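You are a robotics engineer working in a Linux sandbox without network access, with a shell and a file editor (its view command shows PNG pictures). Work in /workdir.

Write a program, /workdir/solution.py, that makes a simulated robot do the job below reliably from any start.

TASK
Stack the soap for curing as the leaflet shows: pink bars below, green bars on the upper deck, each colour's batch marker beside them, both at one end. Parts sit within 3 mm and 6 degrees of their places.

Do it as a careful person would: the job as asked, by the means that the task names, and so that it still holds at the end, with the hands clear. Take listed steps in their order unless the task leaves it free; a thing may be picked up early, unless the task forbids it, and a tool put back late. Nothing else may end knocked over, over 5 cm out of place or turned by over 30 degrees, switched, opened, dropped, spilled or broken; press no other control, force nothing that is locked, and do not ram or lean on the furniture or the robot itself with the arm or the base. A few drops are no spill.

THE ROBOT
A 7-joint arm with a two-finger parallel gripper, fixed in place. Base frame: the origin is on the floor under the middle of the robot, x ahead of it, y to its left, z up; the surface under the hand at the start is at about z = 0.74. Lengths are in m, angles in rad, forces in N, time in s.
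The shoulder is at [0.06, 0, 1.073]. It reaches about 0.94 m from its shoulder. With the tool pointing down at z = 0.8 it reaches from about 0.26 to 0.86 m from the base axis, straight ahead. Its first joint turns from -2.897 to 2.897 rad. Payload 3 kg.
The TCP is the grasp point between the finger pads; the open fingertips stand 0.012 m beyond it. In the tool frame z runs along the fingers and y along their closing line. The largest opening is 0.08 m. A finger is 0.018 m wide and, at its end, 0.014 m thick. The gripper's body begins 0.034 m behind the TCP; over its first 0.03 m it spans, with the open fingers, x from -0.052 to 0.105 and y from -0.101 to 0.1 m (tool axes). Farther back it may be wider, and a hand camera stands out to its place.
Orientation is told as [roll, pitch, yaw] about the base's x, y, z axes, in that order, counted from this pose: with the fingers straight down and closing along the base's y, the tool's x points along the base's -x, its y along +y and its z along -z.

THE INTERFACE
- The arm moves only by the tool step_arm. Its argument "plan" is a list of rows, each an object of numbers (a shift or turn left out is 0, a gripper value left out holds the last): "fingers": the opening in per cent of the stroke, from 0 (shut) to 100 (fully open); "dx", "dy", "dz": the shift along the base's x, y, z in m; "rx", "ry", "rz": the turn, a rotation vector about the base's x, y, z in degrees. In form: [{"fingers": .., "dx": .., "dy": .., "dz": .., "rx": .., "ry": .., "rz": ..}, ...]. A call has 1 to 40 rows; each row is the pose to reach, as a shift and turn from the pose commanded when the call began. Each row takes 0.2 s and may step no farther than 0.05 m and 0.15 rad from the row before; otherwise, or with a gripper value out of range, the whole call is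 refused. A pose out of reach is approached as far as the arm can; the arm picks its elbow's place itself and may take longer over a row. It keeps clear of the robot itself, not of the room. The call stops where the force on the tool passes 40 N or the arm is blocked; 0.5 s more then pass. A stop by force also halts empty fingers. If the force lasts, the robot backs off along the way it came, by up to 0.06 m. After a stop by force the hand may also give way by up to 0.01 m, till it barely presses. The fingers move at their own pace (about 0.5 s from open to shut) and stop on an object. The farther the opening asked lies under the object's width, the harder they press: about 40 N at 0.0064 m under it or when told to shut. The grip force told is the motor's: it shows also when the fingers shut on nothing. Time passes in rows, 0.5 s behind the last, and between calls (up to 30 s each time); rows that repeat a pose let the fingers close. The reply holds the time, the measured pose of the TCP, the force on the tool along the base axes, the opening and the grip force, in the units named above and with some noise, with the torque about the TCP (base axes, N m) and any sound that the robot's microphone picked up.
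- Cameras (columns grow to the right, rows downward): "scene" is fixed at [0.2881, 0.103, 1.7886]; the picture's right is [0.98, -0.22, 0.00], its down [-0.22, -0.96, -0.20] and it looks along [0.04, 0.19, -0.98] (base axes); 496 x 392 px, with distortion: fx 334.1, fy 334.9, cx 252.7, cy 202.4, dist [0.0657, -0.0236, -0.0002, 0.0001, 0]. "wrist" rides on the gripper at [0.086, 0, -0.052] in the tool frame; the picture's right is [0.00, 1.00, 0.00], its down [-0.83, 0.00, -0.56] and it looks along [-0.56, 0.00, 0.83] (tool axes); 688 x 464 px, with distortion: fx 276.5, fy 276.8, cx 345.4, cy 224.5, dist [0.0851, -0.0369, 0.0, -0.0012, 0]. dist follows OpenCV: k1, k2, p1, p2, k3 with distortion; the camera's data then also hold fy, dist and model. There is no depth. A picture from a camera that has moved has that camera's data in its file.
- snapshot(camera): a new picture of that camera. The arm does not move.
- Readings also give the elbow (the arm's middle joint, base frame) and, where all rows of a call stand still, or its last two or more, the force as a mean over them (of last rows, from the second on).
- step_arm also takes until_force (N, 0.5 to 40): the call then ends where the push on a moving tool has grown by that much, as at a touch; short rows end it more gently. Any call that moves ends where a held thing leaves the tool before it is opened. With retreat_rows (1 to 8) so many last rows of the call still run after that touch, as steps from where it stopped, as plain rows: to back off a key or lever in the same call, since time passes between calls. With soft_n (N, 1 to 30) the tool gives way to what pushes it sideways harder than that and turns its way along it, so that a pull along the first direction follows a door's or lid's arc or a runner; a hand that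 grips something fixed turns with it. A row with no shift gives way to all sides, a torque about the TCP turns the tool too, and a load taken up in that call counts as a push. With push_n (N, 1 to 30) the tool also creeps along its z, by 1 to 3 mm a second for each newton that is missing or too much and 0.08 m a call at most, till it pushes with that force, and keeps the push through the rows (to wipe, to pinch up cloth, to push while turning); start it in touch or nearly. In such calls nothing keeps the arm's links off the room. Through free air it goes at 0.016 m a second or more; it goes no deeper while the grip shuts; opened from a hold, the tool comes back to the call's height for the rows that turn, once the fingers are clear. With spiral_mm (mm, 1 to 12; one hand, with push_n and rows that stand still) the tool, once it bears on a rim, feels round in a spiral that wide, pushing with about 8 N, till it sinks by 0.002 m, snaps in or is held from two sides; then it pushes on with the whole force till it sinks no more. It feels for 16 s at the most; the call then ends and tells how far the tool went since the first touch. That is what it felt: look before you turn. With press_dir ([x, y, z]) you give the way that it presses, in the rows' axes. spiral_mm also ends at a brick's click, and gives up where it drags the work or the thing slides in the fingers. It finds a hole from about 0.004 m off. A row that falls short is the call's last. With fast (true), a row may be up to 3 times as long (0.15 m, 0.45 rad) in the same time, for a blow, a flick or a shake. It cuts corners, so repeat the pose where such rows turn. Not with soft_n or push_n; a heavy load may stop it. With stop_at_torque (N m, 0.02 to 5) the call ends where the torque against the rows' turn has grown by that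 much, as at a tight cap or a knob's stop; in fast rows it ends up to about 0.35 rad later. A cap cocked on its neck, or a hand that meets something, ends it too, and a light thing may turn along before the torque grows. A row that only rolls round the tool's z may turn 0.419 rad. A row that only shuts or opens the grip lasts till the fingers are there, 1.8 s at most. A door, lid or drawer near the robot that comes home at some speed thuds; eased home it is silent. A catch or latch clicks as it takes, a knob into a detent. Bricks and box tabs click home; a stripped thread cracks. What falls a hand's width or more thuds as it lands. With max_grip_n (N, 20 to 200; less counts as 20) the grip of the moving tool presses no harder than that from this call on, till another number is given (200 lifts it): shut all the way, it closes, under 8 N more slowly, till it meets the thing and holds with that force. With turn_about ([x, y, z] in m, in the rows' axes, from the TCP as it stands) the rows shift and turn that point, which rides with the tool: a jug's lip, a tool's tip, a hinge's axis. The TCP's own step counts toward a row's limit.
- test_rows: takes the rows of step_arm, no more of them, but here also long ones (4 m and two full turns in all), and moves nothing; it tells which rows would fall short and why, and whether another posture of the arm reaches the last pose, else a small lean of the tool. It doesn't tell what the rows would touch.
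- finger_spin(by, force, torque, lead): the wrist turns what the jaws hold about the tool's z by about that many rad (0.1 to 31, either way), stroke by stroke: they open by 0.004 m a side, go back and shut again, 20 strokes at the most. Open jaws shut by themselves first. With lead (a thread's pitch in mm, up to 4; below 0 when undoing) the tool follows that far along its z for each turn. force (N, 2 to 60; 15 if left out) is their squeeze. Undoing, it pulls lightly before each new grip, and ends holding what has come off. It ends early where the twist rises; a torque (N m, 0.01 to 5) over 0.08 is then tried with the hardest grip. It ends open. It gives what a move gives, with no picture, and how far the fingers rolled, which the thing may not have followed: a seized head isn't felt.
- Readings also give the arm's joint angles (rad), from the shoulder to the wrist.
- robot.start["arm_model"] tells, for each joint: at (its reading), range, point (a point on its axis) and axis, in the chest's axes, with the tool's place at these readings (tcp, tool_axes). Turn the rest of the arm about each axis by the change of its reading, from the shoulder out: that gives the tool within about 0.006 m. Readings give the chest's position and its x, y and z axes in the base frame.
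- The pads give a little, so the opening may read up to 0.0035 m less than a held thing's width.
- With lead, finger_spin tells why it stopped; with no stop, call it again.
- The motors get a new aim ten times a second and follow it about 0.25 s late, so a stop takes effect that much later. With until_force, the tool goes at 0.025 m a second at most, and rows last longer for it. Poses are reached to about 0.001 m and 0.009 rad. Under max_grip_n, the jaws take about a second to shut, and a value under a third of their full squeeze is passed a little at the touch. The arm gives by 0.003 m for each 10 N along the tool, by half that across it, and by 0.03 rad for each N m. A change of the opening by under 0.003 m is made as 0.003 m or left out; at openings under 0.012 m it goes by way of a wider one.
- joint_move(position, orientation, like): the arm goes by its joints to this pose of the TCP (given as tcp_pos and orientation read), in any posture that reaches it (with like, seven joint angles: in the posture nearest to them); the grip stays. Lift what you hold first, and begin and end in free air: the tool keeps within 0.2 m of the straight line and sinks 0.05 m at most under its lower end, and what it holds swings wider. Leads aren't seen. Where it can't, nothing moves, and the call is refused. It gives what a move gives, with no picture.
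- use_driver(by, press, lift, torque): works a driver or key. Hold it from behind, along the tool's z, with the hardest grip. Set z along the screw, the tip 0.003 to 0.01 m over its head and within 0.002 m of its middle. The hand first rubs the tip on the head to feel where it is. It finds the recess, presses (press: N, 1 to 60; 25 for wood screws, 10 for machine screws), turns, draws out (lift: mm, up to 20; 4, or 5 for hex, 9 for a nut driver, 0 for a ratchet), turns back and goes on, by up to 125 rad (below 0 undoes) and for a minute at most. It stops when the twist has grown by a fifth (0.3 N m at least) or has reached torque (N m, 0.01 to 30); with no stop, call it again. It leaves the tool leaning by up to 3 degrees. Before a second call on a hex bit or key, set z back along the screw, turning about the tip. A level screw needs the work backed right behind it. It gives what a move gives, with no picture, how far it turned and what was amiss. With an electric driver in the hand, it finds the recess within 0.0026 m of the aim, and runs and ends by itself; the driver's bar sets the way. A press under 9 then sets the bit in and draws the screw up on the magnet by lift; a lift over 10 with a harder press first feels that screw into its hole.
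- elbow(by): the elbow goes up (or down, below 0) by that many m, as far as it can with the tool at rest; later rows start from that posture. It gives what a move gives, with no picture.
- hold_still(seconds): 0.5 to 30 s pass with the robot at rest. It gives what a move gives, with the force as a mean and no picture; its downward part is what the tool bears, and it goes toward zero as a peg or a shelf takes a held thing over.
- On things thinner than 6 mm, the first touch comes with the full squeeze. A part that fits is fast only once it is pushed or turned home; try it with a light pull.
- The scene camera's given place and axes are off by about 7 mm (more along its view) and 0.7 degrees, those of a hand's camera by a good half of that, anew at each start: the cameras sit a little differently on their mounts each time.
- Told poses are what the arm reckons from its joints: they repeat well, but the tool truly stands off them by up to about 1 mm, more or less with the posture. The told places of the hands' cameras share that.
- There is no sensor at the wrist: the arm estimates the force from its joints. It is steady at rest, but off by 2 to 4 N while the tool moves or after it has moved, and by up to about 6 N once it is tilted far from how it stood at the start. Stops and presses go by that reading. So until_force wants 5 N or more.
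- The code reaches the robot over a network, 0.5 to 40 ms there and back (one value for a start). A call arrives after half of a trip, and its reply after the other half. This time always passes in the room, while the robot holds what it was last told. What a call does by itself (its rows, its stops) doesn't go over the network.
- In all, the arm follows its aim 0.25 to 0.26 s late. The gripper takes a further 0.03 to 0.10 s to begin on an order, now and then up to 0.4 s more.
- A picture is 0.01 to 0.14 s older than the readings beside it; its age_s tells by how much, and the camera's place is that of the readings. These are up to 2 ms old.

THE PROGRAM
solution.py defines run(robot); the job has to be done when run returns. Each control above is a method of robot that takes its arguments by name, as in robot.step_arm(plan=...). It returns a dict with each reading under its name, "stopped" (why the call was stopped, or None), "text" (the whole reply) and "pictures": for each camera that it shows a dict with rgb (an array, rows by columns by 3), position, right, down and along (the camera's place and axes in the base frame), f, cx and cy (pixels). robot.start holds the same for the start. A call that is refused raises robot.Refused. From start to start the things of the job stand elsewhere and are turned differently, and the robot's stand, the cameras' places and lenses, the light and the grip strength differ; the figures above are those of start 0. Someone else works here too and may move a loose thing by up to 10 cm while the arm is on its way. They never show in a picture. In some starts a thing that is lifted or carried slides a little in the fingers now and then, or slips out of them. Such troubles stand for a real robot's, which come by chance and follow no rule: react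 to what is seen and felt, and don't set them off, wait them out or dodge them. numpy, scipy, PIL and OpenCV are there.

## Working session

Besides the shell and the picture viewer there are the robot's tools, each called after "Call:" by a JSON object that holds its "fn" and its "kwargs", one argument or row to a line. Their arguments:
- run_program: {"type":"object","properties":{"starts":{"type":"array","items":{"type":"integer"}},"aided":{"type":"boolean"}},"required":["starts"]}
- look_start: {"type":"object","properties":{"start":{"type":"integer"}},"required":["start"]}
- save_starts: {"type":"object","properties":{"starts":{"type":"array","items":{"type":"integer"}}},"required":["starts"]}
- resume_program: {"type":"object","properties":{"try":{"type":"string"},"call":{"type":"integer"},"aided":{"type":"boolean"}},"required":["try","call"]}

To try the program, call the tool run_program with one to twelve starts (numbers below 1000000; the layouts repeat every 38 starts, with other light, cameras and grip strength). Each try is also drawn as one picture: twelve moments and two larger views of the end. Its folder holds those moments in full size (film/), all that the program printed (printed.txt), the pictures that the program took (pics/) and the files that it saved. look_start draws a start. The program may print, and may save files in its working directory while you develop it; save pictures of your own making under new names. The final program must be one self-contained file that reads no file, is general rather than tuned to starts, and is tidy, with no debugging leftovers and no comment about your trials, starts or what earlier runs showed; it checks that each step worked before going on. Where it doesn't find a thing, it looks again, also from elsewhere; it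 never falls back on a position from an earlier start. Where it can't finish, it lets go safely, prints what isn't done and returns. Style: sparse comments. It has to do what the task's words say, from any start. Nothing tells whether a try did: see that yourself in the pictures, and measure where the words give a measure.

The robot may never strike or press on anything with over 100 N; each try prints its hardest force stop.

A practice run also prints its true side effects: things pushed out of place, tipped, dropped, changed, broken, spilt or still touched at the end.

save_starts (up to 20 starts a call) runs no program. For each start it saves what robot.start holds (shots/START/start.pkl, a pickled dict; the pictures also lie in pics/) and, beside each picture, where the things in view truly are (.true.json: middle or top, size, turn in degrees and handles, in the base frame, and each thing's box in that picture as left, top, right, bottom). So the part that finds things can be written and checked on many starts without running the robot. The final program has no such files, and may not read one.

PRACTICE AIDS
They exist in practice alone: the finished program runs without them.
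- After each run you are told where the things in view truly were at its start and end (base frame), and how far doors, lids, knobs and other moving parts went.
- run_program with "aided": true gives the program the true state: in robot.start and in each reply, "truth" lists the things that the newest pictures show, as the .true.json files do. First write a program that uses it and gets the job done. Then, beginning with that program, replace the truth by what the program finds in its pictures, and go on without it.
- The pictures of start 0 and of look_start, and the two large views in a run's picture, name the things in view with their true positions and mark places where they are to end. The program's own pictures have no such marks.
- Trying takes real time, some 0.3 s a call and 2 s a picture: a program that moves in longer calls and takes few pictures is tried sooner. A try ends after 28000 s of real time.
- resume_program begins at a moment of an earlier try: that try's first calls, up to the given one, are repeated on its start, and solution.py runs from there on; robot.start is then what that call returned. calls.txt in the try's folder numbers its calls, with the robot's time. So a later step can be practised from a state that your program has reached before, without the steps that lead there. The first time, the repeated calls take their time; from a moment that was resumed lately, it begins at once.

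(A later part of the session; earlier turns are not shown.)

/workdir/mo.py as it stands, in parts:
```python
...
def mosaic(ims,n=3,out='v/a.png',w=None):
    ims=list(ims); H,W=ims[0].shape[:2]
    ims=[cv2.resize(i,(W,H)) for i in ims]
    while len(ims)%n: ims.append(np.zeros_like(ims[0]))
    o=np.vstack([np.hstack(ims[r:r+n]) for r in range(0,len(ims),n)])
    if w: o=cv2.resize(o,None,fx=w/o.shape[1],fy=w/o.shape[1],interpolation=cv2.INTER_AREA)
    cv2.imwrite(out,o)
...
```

```bash
cd /workdir && ls -la . src runs && cat src/a_base.py
```

```text
.:
total 112
drwxr-xr-x  8 agent agent  4096 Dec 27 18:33 .
drwxr-xr-x 22 root  root   4096 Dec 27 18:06 ..
-rw-r--r--  1 agent agent  2006 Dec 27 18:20 cal0.py
-rw-r--r--  1 agent agent  1790 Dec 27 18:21 cam.py
-rw-r--r--  1 agent agent   693 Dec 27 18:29 col0.py
-rw-r--r--  1 agent agent  1271 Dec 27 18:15 lib0.py
-rw-r--r--  1 agent agent   712 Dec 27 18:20 m2.py
-rw-r--r--  1 agent agent   682 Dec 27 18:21 m3.py
-rw-r--r--  1 agent agent   841 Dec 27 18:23 m4.py
-rw-r--r--  1 agent agent  1740 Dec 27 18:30 m5.py
-rw-r--r--  1 agent agent  1518 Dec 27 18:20 meas.py
-rw-r--r--  1 agent agent   791 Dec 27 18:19 mo.py
drwxr-xr-x  2 agent agent  4096 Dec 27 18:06 pics
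drwxr-xr-x 19 agent agent  4096 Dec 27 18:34 runs
drwxr-xr-x 22 agent agent  4096 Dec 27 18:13 shots
-rw-r--r--  1 agent agent 27211 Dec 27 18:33 solution.py
drwxr-xr-x  2 agent agent  4096 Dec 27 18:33 src
drwxr-xr-x  3 agent agent  4096 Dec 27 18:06 start0
-rw-r--r--  1 agent agent   757 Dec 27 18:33 t1.py
-rw-r--r--  1 agent agent   997 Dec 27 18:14 tl.py
drwxr-xr-x  2 agent agent  4096 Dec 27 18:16 v
-rw-r--r--  1 agent agent   280 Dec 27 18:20 x4.npy

runs:
total 76
drwxr-xr-x 19 agent agent 4096 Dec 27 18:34 .
drwxr-xr-x  8 agent agent 4096 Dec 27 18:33 ..
drwxr-xr-x  3 agent agent 4096 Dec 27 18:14 002_start4
drwxr-xr-x  4 agent agent 4096 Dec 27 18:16 003_start4
drwxr-xr-x  4 agent agent 4096 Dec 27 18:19 004_start4
drwxr-xr-x  4 agent agent 4096 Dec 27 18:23 005_start4
drwxr-xr-x  4 agent agent 4096 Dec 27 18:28 006_start4
drwxr-xr-x  4 agent agent 4096 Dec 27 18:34 007_start0
drwxr-xr-x  4 agent agent 4096 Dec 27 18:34 007_start10
drwxr-xr-x  4 agent agent 4096 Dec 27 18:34 007_start13
drwxr-xr-x  4 agent agent 4096 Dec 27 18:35 007_start14
drwxr-xr-x  4 agent agent 4096 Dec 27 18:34 007_start17
drwxr-xr-x  4 agent agent 4096 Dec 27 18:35 007_start18
drwxr-xr-x  4 agent agent 4096 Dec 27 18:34 007_start2
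drwxr-xr-x  4 agent agent 4096 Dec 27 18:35 007_start3
drwxr-xr-x  4 agent agent 4096 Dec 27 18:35 007_start5
drwxr-xr-x  4 agent agent 4096 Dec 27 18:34 007_start6
drwxr-xr-x  4 agent agent 4096 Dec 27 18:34 007_start7
drwxr-xr-x  4 agent agent 4096 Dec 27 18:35 007_start9

src:
total 48
drwxr-xr-x 2 agent agent  4096 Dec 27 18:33 .
drwxr-xr-x 8 agent agent  4096 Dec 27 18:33 ..
-rw-r--r-- 1 agent agent 14811 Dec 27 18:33 a_base.py
-rw-r--r-- 1 agent agent  4790 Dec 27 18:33 b_find.py
-rw-r--r-- 1 agent agent  4985 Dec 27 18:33 c_arm.py
-rw-r--r-- 1 agent agent   992 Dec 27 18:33 dev.py
-rw-r--r-- 1 agent agent  1633 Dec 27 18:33 t_survey.py
"""Builds the soap curing stack in the leaflet's order: pink bars and marker, posts, deck, green bars and marker.

Poses are 4x4 matrices in the base frame, lengths in m, angles in rad.
"""
import itertools

import cv2
import numpy as np
from scipy.optimize import least_squares
from scipy.spatial.transform import Rotation

TABLE = 0.74
DEG = np.pi / 180


class Failure(Exception):
    """The job can't go on."""


# ---------------------------------------------------------------- poses

def shift(x=0.0, y=0.0, z=0.0):
    T = np.eye(4)
    T[:3, 3] = x, y, z
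    return T


def turn(x=0.0, y=0.0, z=0.0):
    T = np.eye(4)
    T[:3, :3] = cv2.Rodrigues(np.array([x, y, z], float))[0]
    return T


def step(d):
    return shift(*d[:3]) @ turn(*d[3:])


def inv(T):
    out = np.eye(4)
    out[:3, :3] = T[:3, :3].T
    out[:3, 3] = -T[:3, 3] @ T[:3, :3]
    return out


def apply(T, points):
    return np.asarray(points) @ T[:3, :3].T + T[:3, 3]


def rotvec(T):
    return Rotation.from_matrix(T[:3, :3]).as_rotvec()


def heading(T):
    return np.arctan2(T[1, 0], T[0, 0])


def wrap(angle):
    return (angle + np.pi) % (2 * np.pi) - np.pi


def norm(v):
    return np.linalg.norm(v, axis=-1)


def ramp(x, low, high):
    return np.clip((x - low) / (high - low), 0, 1)


DOWN = turn(y=np.pi)


# ---------------------------------------------------------------- shapes

class Solid:
    """A convex solid through rings of vertices (counter-clockwise, from the bottom up)."""

    def __init__(self, rings, sharp=True):
        rings = np.array(rings, float)
        levels, n = rings.shape[:2]
        self.corners = rings.reshape(-1, 3)
        self.centre = self.corners.mean(0)
        after = np.roll(rings, -1, 1)
        normals = np.cross(after[:-1] - rings[:-1], rings[1:] - rings[:-1]).reshape(-1, 3)
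        normals = np.vstack([normals / norm(normals)[:, None], [[0, 0, -1], [0, 0, 1]]])
        self.planes = np.c_[normals, -(normals @ self.corners.T).max(1)]
        self.edges = []
        for k, i in itertools.product(range(levels), range(n)):
            below = (k - 1) * n + i if k else -2
            above = k * n + i if k < levels - 1 else -1
            self.edges.append((rings[k, i], after[k, i], below, above, sharp or k in (0, levels - 1)))
            if k < levels - 1:
                self.edges.append((rings[k, i], rings[k + 1, i], above, k * n + (i - 1) % n, sharp))

    def entry(self, eye, rays):
        """Where each ray from the eye enters the solid, in ray lengths; inf where it misses."""
        gap = self.planes[:, :3] @ eye + self.planes[:, 3]
        rate = rays @ self.planes[:, :3].T + 1e-12
        t = -gap / rate
        first = np.where(rate < 0, t, 0).max(1)
        last = np.where(rate > 0, t, np.inf).min(1)
        return np.where(first < last, first, np.inf)


def rectangle(xs, ys, z):
    x0, x1 = sorted(xs)
    y0, y1 = sorted(ys)
    return [(x0, y0, z), (x1, y0, z), (x1, y1, z), (x0, y1, z)]


def both(half, middle=0.0):
    return middle - half, middle + half


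def box(xs, ys, zs):
    return Solid([rectangle(xs, ys, z) for z in sorted(zs)])


def lathe(*profile):
    a = np.arange(20) * np.pi / 10
    return Solid([np.c_[1.006 * r * np.cos(a), 1.006 * r * np.sin(a), np.full(20, z)] for r, z in profile], False)


def spread(a, b, spacing):
    n = max(1, round(norm(np.subtract(b, a)) / spacing))
    return a + np.outer((np.arange(n) + 0.5) / n, np.subtract(b, a))


class Shape:
    """Convex solids, with sample points on their edges (for pictures) and faces (for clearance)."""

    def __init__(self, solids, spacing=0.0025, rim=None):
        self.solids, self.rim = solids, rim
        corners = np.vstack([s.corners for s in solids])
        self.low, self.high = corners.min(0), corners.max(0)
        self.centre = (self.low + self.high) / 2
        self.radius = norm(corners - self.centre).max()
        rows = [(p, (b - a) / norm(b - a), s.centre - p, s.planes[f], s.planes[g], sharp)
                for s in solids for a, b, f, g, sharp in s.edges for p in spread(a, b, spacing)]
        self.points, self.along, self.inward, self.face_a, self.face_b, self.sharp = map(np.array, zip(*rows))
        inner = [spread(p, q, 2 * spacing) for s in solids for a, b, *_ in s.edges
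                 for p in spread(a, b, 2 * spacing) for q in [p * (1, 1, 0) + (0, 0, s.corners[0, 2])]
                 if p[2] > q[2] and len(s.planes) == 6 and abs(s.planes[:4, 2]).max() < 0.01]
        cloud = np.vstack([corners, self.points, *inner])
        self.cloud = cloud[np.unique(np.round(cloud / 0.002), axis=0, return_index=True)[1]]

    def outline(self, eye):
        """Edge points that face the eye: places, directions, inward directions, and which lie on the silhouette."""
        if self.rim is not None:
            return self.rim + (np.ones(len(self.rim[0]), bool),)
        eye = np.append(eye, 1)
        a, b = self.face_a @ eye > 0, self.face_b @ eye > 0
        use = (a != b) | (a & b & self.sharp)
        return self.points[use], self.along[use], self.inward[use], (a != b)[use]


SLOTS = 0.046 * (np.arange(6) - 2.5)
SLOT_DEPTH = 0.008
HOLE_X, HOLE_Y = 0.157, 0.040
HOLES = np.array([(x * HOLE_X, y * HOLE_Y, 0) for x in (-1, 1) for y in (-1, 0, 1)])
PEG, POST_BODY = 0.013, 0.095
DECK_HEIGHT, BASE_HEIGHT, HOLDER_HEIGHT = 0.018, 0.028, 0.016


def rack_rim():
    """Points on the edges of a rack's upward faces, with directions along the edge and into the face."""
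    lines = []
    for s in (-1, 1):
        lines.append(((-0.168, s * 0.055, 0), (0.168, s * 0.055, 0), (0, -s, 0)))
        lines.append(((s * 0.172, -0.052, 0), (s * 0.172, 0.052, 0), (-s, 0, 0)))
        for x in SLOTS:
            for y, z, way in ((0.047, 0, 1), (0.032, -SLOT_DEPTH, -1), (0.018, -SLOT_DEPTH, 1)):
                lines.append(((x - 0.012, s * y, z), (x + 0.012, s * y, z), (0, s * way, 0)))
            for half, z in ((0.0145, -0.002), (0.0165, 0)):
                lines.append(((x + s * half, -0.044, z), (x + s * half, 0.044, z), (s, 0, 0)))
    rows = [(p, np.subtract(b, a) / norm(np.subtract(b, a)), way) for a, b, way in lines for p in spread(a, b, 0.006)]
    for hole, a in itertools.product(HOLES, np.arange(16) * np.pi / 8):
        out = np.array([np.cos(a), np.sin(a), 0])
        rows.append((hole + 0.0055 * out, (-out[1], out[0], 0), out))
    return tuple(np.array(column, float) for column in zip(*rows))


def rack(height):
    solids = [Solid([rectangle(both(half, x), both(0.047), z)
                     for half, z in ((0.0085, -SLOT_DEPTH), (0.0085, -0.002), (0.0065, 0))])
              for x in 0.046 * np.arange(-3, 4)]
    for s in (-1, 1):
        solids += [box((s * 0.142, s * 0.172), both(0.055), (-DECK_HEIGHT, 0)),
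                   box(both(0.142), (s * 0.047, s * 0.055), (-DECK_HEIGHT, 0)),
                   box(both(0.142), (s * 0.018, s * 0.032), (-0.014, -SLOT_DEPTH))]
    if height > DECK_HEIGHT:
        solids.append(box(both(0.172), both(0.055), (-height, -DECK_HEIGHT)))
    return Shape(solids, 0.005, rack_rim())


# A rack's origin is the middle of its top; every other origin is the middle of the foot, with x across the thickness.
LOW_PEG = lathe((0.003, 0), (0.005, 0.003), (0.005, PEG))
SHAPES = {
    "bar": Shape([box(both(0.013), both(0.044), (0, 0.064))]
                 + [Solid([rectangle(both(0.0125), both(0.0045, y), 0.064), rectangle(both(0.012), both(0.002, y), 0.066)])
                    for y in (-0.03, -0.01, 0.01, 0.03)]),
    "marker": Shape([box(both(0.006), both(0.022), (0.021, 0.051)), lathe((0.009, PEG), (0.009, 0.021)), LOW_PEG], 0.0015),
    "post": Shape([lathe((0.009, PEG), (0.009, PEG + POST_BODY)), LOW_PEG,
                   lathe((0.005, PEG + POST_BODY), (0.005, 0.118), (0.003, 0.121))]),
    "base": rack(BASE_HEIGHT),
    "deck": rack(DECK_HEIGHT),
    "holder": Shape([box(both(0.067), both(0.018), (0, HOLDER_HEIGHT))], 0.004),
    "leaflet": Shape([Solid([rectangle(both(0.212), (0, 0.195), 0), rectangle(both(0.212), (0.140, 0.144), 0.266)])], 0.008),
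}
_face = SHAPES["leaflet"]
_face.cloud = np.vstack([_face.cloud] + [spread((x, 0, 0), (x, 0.14, 0.266), 0.012) for x in np.arange(-0.204, 0.21, 0.012)])


class Thing:
    def __init__(self, kind, colour, T):
        self.kind, self.colour, self.T = kind, colour, T
        self.shape = SHAPES[kind]
        self.place = None

    def __str__(self):
        return f"{self.colour} {self.kind}" if self.kind in ("bar", "marker") else self.kind

    @property
    def centre(self):
        return apply(self.T, self.shape.centre)

    def at(self, T):
        return Thing(self.kind, self.colour, T)

    def entry(self, eye, rays):
        out = np.full(len(rays), np.inf)
        to = self.centre - eye
        near = to @ to - (rays @ to) ** 2 / (rays ** 2).sum(1) < self.shape.radius ** 2
        if near.any():
            eye, rays = apply(inv(self.T), eye), rays[near] @ self.T[:3, :3]
            out[near] = np.min([s.entry(eye, rays) for s in self.shape.solids], 0)
        return out

    def distance(self, points):
        """Signed distance of points from the thing, a little low off its corners."""
        local = apply(inv(self.T), points)
        return np.min([(local @ s.planes[:, :3].T + s.planes[:, 3]).max(1) for s in self.shape.solids], 0)


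def finger_solids(opening):
    """Both fingers as the hand camera sees them, slightly enlarged, in the tool frame."""
    levels = ((-0.045, 0.008, 0.027), (-0.022, 0.008, 0.027), (-0.007, 0, 0.0155), (0.0105, 0, 0.0155))
    solids = []
    for s in (-1, 1):
        rings = [rectangle(both(0.0105), (s * (opening / 2 + a - 0.0012), s * (opening / 2 + b)), z) for z, a, b in levels]
        solids += [Solid(rings[k:k + 2]) for k in range(3)]
    return solids


def hand_boxes(opening):
    """The gripper as boxes in the tool frame (rows of x, y and z spans); the first eight are the fingers."""
    w = opening / 2
    steps = ((0, 0.0145, -0.008, 0.012), (0, 0.0175, -0.0125, -0.008), (0.003, 0.021, -0.018, -0.0125), (0.005, 0.026, -0.036, -0.018))
    fingers = [(both(0.009), sorted((s * (w + a), s * (w + b))), (z0, z1)) for s in (-1, 1) for a, b, z0, z1 in steps]
    return np.array(fingers + [
        (both(0.021), both(0.102), (-0.065, -0.034)), (both(0.032), both(0.104), (-0.130, -0.065)),
        ((-0.053, -0.02), both(0.020), (-0.088, -0.038)), ((0.068, 0.108), both(0.018), (-0.082, -0.038)),
        ((0.02, 0.08), both(0.008), (-0.120, -0.060)), (both(0.05), both(0.05), (-0.300, -0.105)),
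        (both(0.045), both(0.095), (-0.165, -0.130))])


# ---------------------------------------------------------------- pictures

def chroma(rgb):
    log = np.log(cv2.GaussianBlur(rgb.astype(np.float32), (0, 0), 0.8) + 6)
    return np.stack([log[..., 0] - log[..., 1], log[..., 2] - log[..., 1]], -1)


def colour_cast(picture):
    values = chroma(picture["rgb"])[picture["rgb"][..., 1] > 50]
    cast = np.array([0.03, -0.08])
    for reach in (0.16, 0.1):
        cast = np.median(np.vstack([values[norm(values - cast) < reach], cast]), 0)
    return cast.astype(np.float32)


class View:
    """A picture with its camera model, the likeness of each pixel to each colour, and the fingers in it."""

    # hue and half its width in degrees, and the saturations between which the likeness rises
    COLOURS = {"pink": (14, 32, 0.09, 0.19), "green": (-140, 38, 0.07, 0.16), "blue": (128, 30, 0.07, 0.16),
               "wood": (-57, 22, 0.15, 0.26), "brown": (-43, 17, 0.28, 0.45)}

    def __init__(self, picture, cast, fix=np.eye(4), tool=None, opening=None):
        self.rgb = picture["rgb"]
        u, _, vt = np.linalg.svd(np.array([picture["right"], picture["down"], picture["along"]]).T)
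        self.told = shift(*picture["position"])
        self.told[:3, :3] = u @ vt
        self.T = self.told @ fix
        self.f = np.array([picture["f"], picture.get("fy", picture["f"])])
        self.c = np.array([picture["cx"], picture["cy"]])
        self.dist = np.array(picture.get("dist", np.zeros(5)), float)
        self.size = np.array(self.rgb.shape[1::-1])
        self.tool = tool
        c = chroma(self.rgb) - cast
        hue, saturation = np.degrees(np.arctan2(c[..., 1], c[..., 0])), norm(c)
        self.like = {name: (ramp(abs((hue - h + 180) % 360 - 180), w + 6, w - 6) * ramp(saturation, s0, s1))
                     for name, (h, w, s0, s1) in self.COLOURS.items()}
        self.like["white"] = ramp(saturation, 0.16, 0.08) * ramp(self.rgb[..., 1].astype(np.float32), 25, 45)
        self.free = np.ones(self.rgb.shape[:2], np.float32)
        if tool is not None:
            self.free[-16:] = 0
            for solid in finger_solids(opening):
                self.paint(self.free, apply(tool, solid.corners), 0)

    @property
    def eye(self):
        return self.T[:3, 3]

    def project(self, points):
        q = (np.asarray(points) - self.eye) @ self.T[:3, :3]
        z = np.maximum(q[..., 2], 1e-4)
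        x, y = q[..., 0] / z, q[..., 1] / z
        r = np.minimum(x * x + y * y, 2.6)
        k1, k2, p1, p2, k3 = self.dist
        g = 1 + r * (k1 + r * (k2 + r * k3))
        xc, yc = np.clip(x, -2, 2), np.clip(y, -2, 2)
        uv = np.stack([x * g + 2 * p1 * xc * yc + p2 * (r + 2 * xc * xc), y * g + p1 * (r + 2 * yc * yc) + 2 * p2 * xc * yc], -1)
        return np.clip(uv * self.f + self.c, -2e4, 2e4)

    def on_level(self, uv, z):
        camera = np.array([[self.f[0], 0, self.c[0]], [0, self.f[1], self.c[1]], [0, 0, 1]])
        xy = cv2.undistortPoints(np.array(uv, float).reshape(-1, 1, 2), camera, self.dist)[:, 0]
        rays = np.c_[xy, np.ones(len(xy))] @ self.T[:3, :3].T
        return self.eye + rays * ((z - self.eye[2]) / np.minimum(rays[:, 2:], -0.02))

    def paint(self, image, points, value):
        hull = cv2.convexHull(np.round(self.project(points)).astype(np.int32))
        cv2.fillConvexPoly(image, hull, value)

    def likeness(self, thing):
        if thing.kind == "marker":
            return np.maximum(self.like[thing.colour], 0.7 * self.like["white"])
        if thing.kind == "post":
            return np.maximum(self.like["brown"], 0.4 * self.like["wood"])
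        return self.like[thing.colour]


def sample(image, uv, method=cv2.INTER_LINEAR):
    grid = np.asarray(uv, np.float32).reshape(-1, uv.shape[-2], 2)
    if not grid.size:
        return np.zeros(uv.shape[:-1] + image.shape[2:], np.float32)
    out = cv2.remap(image, grid, None, method, borderMode=cv2.BORDER_CONSTANT, borderValue=0)
    return out.reshape(uv.shape[:-1] + image.shape[2:]).astype(np.float32)


def level_grid(centre, half, z, cell):
    a = np.arange(-round(half / cell), round(half / cell) + 1) * cell
    x, y = np.meshgrid(centre[0] + a, centre[1] + a)
    return np.stack([x, y, np.full(x.shape, z)], -1)
```

```bash
cd /workdir && cat src/b_find.py src/c_arm.py src/t_survey.py src/dev.py mo.py
```

```text
# ---------------------------------------------------------------- finding the racks

def table_centre(views):
    for view in views:
        v, u = np.nonzero(cv2.erode((view.like["blue"] * view.free > 0.8).astype(np.uint8), np.ones((3, 3))))
        if len(u) > 500:
            points = view.on_level(np.c_[u, v], TABLE)
            points = points[norm(points[:, :2]) < 1.15]
            if len(points) > 500:
                return np.mean(np.percentile(points, [5, 95], axis=0), 0)
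    return None


def best_matches(image, grid, template, half, yaws, count, apart):
    """Best places (score, x, y, yaw) of a pattern, given as a function of x and y, in a level map."""
    cell = grid[0, 1, 0] - grid[0, 0, 0]
    patch = level_grid((0, 0), half, 0, cell)
    scores = np.array([cv2.filter2D(image, -1, template(*apply(turn(z=-yaw), patch).transpose(2, 0, 1)[:2]).astype(np.float32),
                                    borderType=cv2.BORDER_CONSTANT) for yaw in yaws])
    best, which, found = scores.max(0), scores.argmax(0), []
    for _ in range(count):
        i = np.unravel_index(best.argmax(), best.shape)
        found.append((best[i], *grid[i][:2], yaws[which[i]]))
        best[norm(grid - grid[i]) < apart] = -1
    return found


def rack_pattern(x, y):
    inside = (abs(x) < 0.172) & (abs(y) < 0.055)
    slot = abs(x[..., None] - SLOTS).min(-1) < 0.0135
    gaps = slot & ((abs(y) < 0.015) | (abs(abs(y) - 0.04) < 0.005))
    wood = inside & ~(slot & (abs(y) < 0.047) & (abs(abs(y) - 0.025) > 0.006))
    around = (abs(x) < 0.19) & (abs(y) < 0.073) & ((abs(x) > 0.177) | (abs(y) > 0.061))
    return wood / wood.sum() - 0.6 * gaps / gaps.sum() - 0.4 * around / around.sum()


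def find_racks(view, centre, away):
    """The base and the deck on the table, with y pointing roughly along `away`, or None."""
    grid = level_grid(centre, 0.45, TABLE + 0.02, 0.003)
    uv = view.project(grid)
    lit = view.like["wood"] * ramp(view.rgb[..., 0].astype(np.float32), 35, 70)
    found = best_matches(sample(lit, uv), grid, rack_pattern, 0.205, np.arange(0, 180, 2) * DEG, 2, 0.105)
    if found[1][0] < 0.3:
        return None
    poses, blue = [], []
    for _, x, y, yaw in found:
        T = shift(x, y, TABLE) @ turn(z=yaw)
        poses.append(T if T[:2, 1] @ away[:2] > 0 else T @ turn(z=np.pi))
        gaps = np.array([(s + a, b, 0.004) for s in SLOTS for a in (-0.008, 0, 0.008) for b in np.arange(-0.012, 0.013, 0.004)])
        blue.append(sample(view.like["blue"], view.project(apply(T, gaps))).mean())
    k = int(np.argmin(blue))
    return Thing("base", "wood", poses[k] @ shift(z=BASE_HEIGHT)), Thing("deck", "wood", poses[1 - k] @ shift(z=DECK_HEIGHT))


def find_hole(view, point, reach):
    """The pixel of a dark round hole near a point on a level face, or None."""
    sight = view.eye - point
    grid = level_grid(point, reach + 0.008, point[2], 0.0004)
    uv = view.project(grid)
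    if sight[2] < 0.45 * norm(sight) or sample(view.free, uv)[::8, ::8].mean() < 0.9:
        return None
    red = sample(view.rgb, uv, cv2.INTER_CUBIC)[..., 0]
    closed = cv2.morphologyEx(red, cv2.MORPH_CLOSE, cv2.getStructuringElement(cv2.MORPH_ELLIPSE, (37, 37)))
    _, _, stats, centres = cv2.connectedComponentsWithStats((red < 0.57 * closed - 2).astype(np.uint8))
    for (left, top, w, h, area), middle in zip(stats[1:], centres[1:]):
        offset = (middle - len(grid) // 2) * 0.0004
        whole = min(left, top) > 0 and max(left + w, top + h) < len(grid)
        if whole and 380 < area < 800 and abs(w - h) < 5 and 0.7 < area / (w * h) < 0.88 and norm(offset) < reach:
            return view.project(point + np.append(offset, 0))
    return None


def calibrate(views, racks):
    """Fits the hand camera's mounting error and the racks' poses to their holes. Returns the error as a pose."""
    starts = [r.T for r in racks]

    def use(x):
        for view in views:
            view.T = view.told @ step(x[:6])
        for r, T, d in zip(racks, starts, x[6:].reshape(-1, 3)):
            r.T = T @ shift(d[0], d[1]) @ turn(z=d[2])
        return np.vstack([apply(r.T, HOLES) for r in racks])

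    def errors(x):
        holes = use(x)
        return np.concatenate([view.project(holes[k]) - uv for view, k, uv in seen] + [x[:3] / 0.01, x[3:6] / 0.02])

    x = np.zeros(6 + 3 * len(racks))
    for reach in (0.016, 0.007, 0.004):
        holes = use(x)
        seen = [(view, k, uv) for view in views for k, hole in enumerate(holes)
                for uv in [find_hole(view, hole, reach)] if uv is not None]
        if len(seen) < 16:
            return None
        x = least_squares(errors, x, loss="cauchy" if reach < 0.01 else "soft_l1", f_scale=0.5, x_scale=0.001).x
    return step(x[:6]) if np.median(abs(errors(x))) < 0.5 else None


# ---------------------------------------------------------------- the arm

def read_pose(reply):
    T = shift(*reply["tcp_pos"])
    T[:3, :3] = Rotation.from_euler("xyz", reply["orientation"]).as_matrix()
    return T @ DOWN


class Kinematics:
    def __init__(self, start):
        model = start["arm_model"]
        chest = np.array(start["chest position"])
        self.at, self.range = np.array(model["at"]), np.array(model["range"])
        self.points = np.array(model["point"]) + chest
        self.axes = np.array(model["axis"]) / norm(model["axis"])[:, None]
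        self.shoulder = self.points[0]
        self.tool = read_pose(start)

    def forward(self, q):
        R, t, points, axes = np.eye(3), np.zeros(3), [], []
        for point, axis, angle in zip(self.points, self.axes, q - self.at):
            points.append(R @ point + t)
            axes.append(R @ axis)
            R = R @ cv2.Rodrigues(axis * angle)[0]
            t = points[-1] - R @ point
        T = shift(*t)
        T[:3, :3] = R
        return T @ self.tool, np.array(points), np.array(axes)

    def split(self, T):
        """The tool's yaw, unwrapped to suit the last joint's range, and its lean in the yawed frame."""
        R = T @ DOWN
        w = Rotation.from_matrix(R[:3, :3]).as_quat()
        yaw = 2 * np.arctan2(w[2], w[3])
        middle = self.bearing(T) - self.range[6].mean()
        return middle + wrap(yaw - middle), rotvec(turn(z=-yaw) @ R)

    def bearing(self, T):
        return np.arctan2(T[1, 3] - self.shoulder[1], T[0, 3] - self.shoulder[0])

    def solve(self, T):
        """Joint places of an elbow-up posture for a tool pose, or None where it is out of comfortable reach."""
        bearing = self.bearing(T)
        q = np.array([bearing, 0.3, 0, 1.9, 0, 0.9, bearing - self.split(T)[0]])
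        free = [0, 1, 3, 4, 5, 6]
        for _ in range(25):
            now, points, axes = self.forward(q)
            error = np.r_[T[:3, 3] - now[:3, 3], 0.3 * cv2.Rodrigues(T[:3, :3] @ now[:3, :3].T)[0][:, 0]]
            if norm(error) < 5e-4:
                margins = np.array([0.1, 0.1, 0.1, 0.04, 0.1, 0.2, 0.12])
                inside = (q > self.range[:, 0] + margins) & (q < self.range[:, 1] - margins)
                return points if inside.all() and q[3] > 0.72 and abs(q[4]) < 1.9 else None
            J = np.c_[np.cross(axes, now[:3, 3] - points), 0.3 * axes][free].T
            move = np.linalg.solve(J.T @ J + 2e-4 * np.eye(6), J.T @ error)
            q[free] += move / max(1, abs(move).max() / 0.5)
            q[3] = max(q[3], 0.55)
        return None

    def between(self, A, B, stride=0.045, angle=0.13):
        """Poses from A (left out) to B, turning the way that the last joint allows."""
        (yaw_a, lean_a), (yaw_b, lean_b) = self.split(A), self.split(B)
        sweep = np.hypot(yaw_b - yaw_a, norm(lean_b - lean_a))
        n = max(1, int(np.ceil(max(norm(B[:3, 3] - A[:3, 3]) / stride, sweep / angle))))
        return [shift(*(A[:3, 3] + k * (B[:3, 3] - A[:3, 3]))) @ turn(z=yaw_a + k * (yaw_b - yaw_a))
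                @ turn(*(lean_a + k * (lean_b - lean_a))) @ DOWN for k in np.arange(1, n + 1) / n]


class Arm:
    def __init__(self, robot):
        self.robot = robot
        self.kinematics = Kinematics(robot.start)
        self.reply = robot.start
        self.aim = self.T

    @property
    def T(self):
        return read_pose(self.reply)

    @property
    def width(self):
        return self.reply["width"]

    def follow(self, poses, opening=None, **options):
        """Runs through the poses, one to a row. Returns why the arm stopped early, or None."""
        for k in range(0, len(poses), 20):
            part, rows = poses[k:k + 20], []
            for T in part:
                values = np.r_[T[:3, 3] - self.aim[:3, 3], rotvec(T @ inv(self.aim)) / DEG]
                rows.append(dict(zip(("dx", "dy", "dz", "rx", "ry", "rz"), map(float, values))))
                if opening is not None:
                    rows[-1]["fingers"] = float(np.clip(opening / 0.0008, 0, 100))
            self.reply = self.robot.step_arm(plan=rows, **options)
            # The commanded pose isn't told: it is tracked from the rows and pulled toward the readings.
            error = inv(part[-1]) @ self.T
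            if self.reply["stopped"] or norm(error[:3, 3]) > 0.002 or norm(rotvec(error)) > 0.02:
                self.aim = self.T
            else:
                self.aim = part[-1] @ step(0.25 * np.r_[error[:3, 3], rotvec(error)])
            if self.reply["stopped"]:
                return self.reply["stopped"]
        return None

    def move(self, *goals, stride=0.045, rest=0, **options):
        poses = [self.aim]
        for goal in goals:
            poses += self.kinematics.between(poses[-1], goal, stride)
        return self.follow(poses[1:] + poses[-1:] * rest, **options)

    def grip(self, opening):
        aim = self.aim
        self.follow([aim], opening)
        self.aim = aim

def run(robot):
    arm = Arm(robot); pics = robot.start["pictures"]
    casts = {k: colour_cast(p) for k, p in pics.items()}
    views = [View(pics["scene"], casts["scene"]), View(pics["wrist"], casts["wrist"], tool=arm.T, opening=arm.width)]
    mount = inv(arm.T) @ views[1].told
    centre = table_centre(views)
    def pose(eye, yaw, pitch):
        R = turn(z=yaw) @ turn(y=pitch) @ DOWN
        return shift(*(np.array(eye) - apply(R, mount[:3, 3]))) @ R
    def snap(): return View(robot.snapshot(camera="wrist")["pictures"]["wrist"], casts["wrist"], tool=arm.T, opening=arm.width)
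    away = centre - arm.kinematics.shoulder; away[2] = 0; away /= norm(away)
    up = arm.T.copy(); up[2, 3] = 1.13
    arm.move(up, pose(centre - 0.2 * away + (0, 0, 0.5), np.arctan2(away[1], away[0]), 12 * DEG), rest=1)
    views = [snap()]
    base, deck = find_racks(views[0], centre, away)
    F = base.T @ shift(z=-BASE_HEIGHT)
    for x, y, z, yaw, pitch in [(-0.17, -0.27, 0.34, 0, 12), (-0.36, -0.19, 0.34, -20, 12), (-0.30, -0.02, 0.34, 0, 10), (-0.16, -0.10, 0.27, -75, 5),
                                (0.16, -0.10, 0.27, 85, 5), (0.30, -0.02, 0.34, 0, 10), (0.36, -0.19, 0.34, 20, 12), (0.17, -0.27, 0.34, 0, 12)]:
        T = pose(apply(F, (x, y, z)), heading(F) + (90 + yaw) * DEG, pitch * DEG)
        if arm.kinematics.solve(T) is None: print('unreachable', x, y); continue
        arm.move(T, rest=1); views.append(snap())
    fix = calibrate(views, [base, deck])
    print(None if fix is None else np.round(np.r_[fix[:3, 3], rotvec(fix)], 4))
    for r in base, deck: print(r, np.round(r.centre, 4), heading(r.T) / DEG)


# ---- development wrapper
import pickle as _pk, time as _tm
class _Rec:
    def __init__(s, robot):
        s._r = robot; s.start = robot.start; s.Refused = robot.Refused; s.log = [('start', {}, s._slim(robot.start))]
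    def _slim(s, r):
        r = dict(r); r['pictures'] = {k: {a: (cv2.imencode('.png', b)[1] if a == 'rgb' else b) for a, b in p.items()} for k, p in r.get('pictures', {}).items()}
        return r
    def __getattr__(s, name):
        def call(**kw):
            r = getattr(s._r, name)(**kw); s.log.append((name, kw, s._slim(r)))
            if r.get('stopped') and 'as much as was asked' not in r['stopped']: print('   [%d] STOP' % (len(s.log) - 1), r['stopped'])
            for k in r:
                if 'sound' in k or 'hear' in k: print('   [%d]' % (len(s.log) - 1), k, r[k])
            return r
        return call
_run = run
def run(robot):
    global _REC
    _REC = rec = _Rec(robot)
    try: _run(rec)
    finally: _pk.dump(rec.log, open('log.pkl', 'wb'))
import sys,pickle,cv2,numpy as np
def mosaic(ims,n=3,out='v/a.png',w=None):
    ims=list(ims); H,W=ims[0].shape[:2]
    ims=[cv2.resize(i,(W,H)) for i in ims]
    while len(ims)%n: ims.append(np.zeros_like(ims[0]))
    o=np.vstack([np.hstack(ims[r:r+n]) for r in range(0,len(ims),n)])
    if w: o=cv2.resize(o,None,fx=w/o.shape[1],fy=w/o.shape[1],interpolation=cv2.INTER_AREA)
    cv2.imwrite(out,o)
if __name__=='__main__':
    L=pickle.load(open(sys.argv[1],'rb'))
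    ims=[]
    for i in map(int,sys.argv[2].split(',')):
        k,p=list(L[i]['pictures'].items())[0]
        im=p['rgb'][::-1,::-1,::-1].copy() if k=='wrist' else p['rgb'][...,::-1].copy()
        cv2.putText(im,str(i),(5,25),0,0.8,(0,255,255),2); ims.append(im)
    mosaic(ims,int(sys.argv[3]) if len(sys.argv)>3 else 3)
```

```bash
cd /workdir && cat > dl.py <<'EOF'
# dev helpers: load logs
import pickle, cv2, numpy as np, json, glob, os
def dec(p):
    p=dict(p); 
    if p['rgb'].ndim<3 or p['rgb'].shape[-1]!=3: p['rgb']=cv2.imdecode(p['rgb'],1)
    return p
def load(path):
    L=pickle.load(open(path+'/log.pkl','rb')); out=[]; last=None
    for i,(name,kw,r) in enumerate(L):
        if 'tcp_pos' in r: last=r
        for k,p in r.get('pictures',{}).items():
            out.append((i,k,dec(p),last))
    return L,out
def truth(n):
    out={}
    for f in sorted(glob.glob(f'shots/{n}/pics/*.true.json')):
        d=json.load(open(f))
        for t in (d if isinstance(d,list) else d.get('things',d)):
            out[t['name']]=t
    return out
EOF
python -c "
import json,glob
f=sorted(glob.glob('shots/0/pics/*.true.json'))[0]
d=json.load(open(f)); print(type(d)); 
for t in (d if isinstance(d,list) else d.items()): print(t)
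" | cut -c1-400
python - <<'EOF'
import sys; sys.path.insert(0,'/workdir')
from dl import *
from mo import mosaic
L,P=load('runs/007_start0')
ims=[(p['rgb'][::-1,::-1,::-1].copy() if k=='wrist' else p['rgb'][...,::-1].copy()) for i,k,p,l in P]
print(len(ims))
mosaic(ims[2:],3)
EOF
```

```text
<class 'dict'>
('time_s', 0.0)
('things', [{'name': 'rack base', 'centre': [0.413, 0.42, 0.754], 'size': [0.344, 0.11, 0.028], 'yaw': -45.0, 'tilt': 0, 'foot_top_z': [0.74, 0.768], 'box': [214, 125, 320, 193]}, {'name': 'upper deck', 'centre': [0.31, 0.322, 0.749], 'size': [0.344, 0.11, 0.018], 'yaw': -41.0, 'tilt': 0, 'foot_top_z': [0.74, 0.758], 'box': [201, 201, 285, 244]}, {'name': 'rack post', 'centre': [0.295, 0.623, 0.80
11
```

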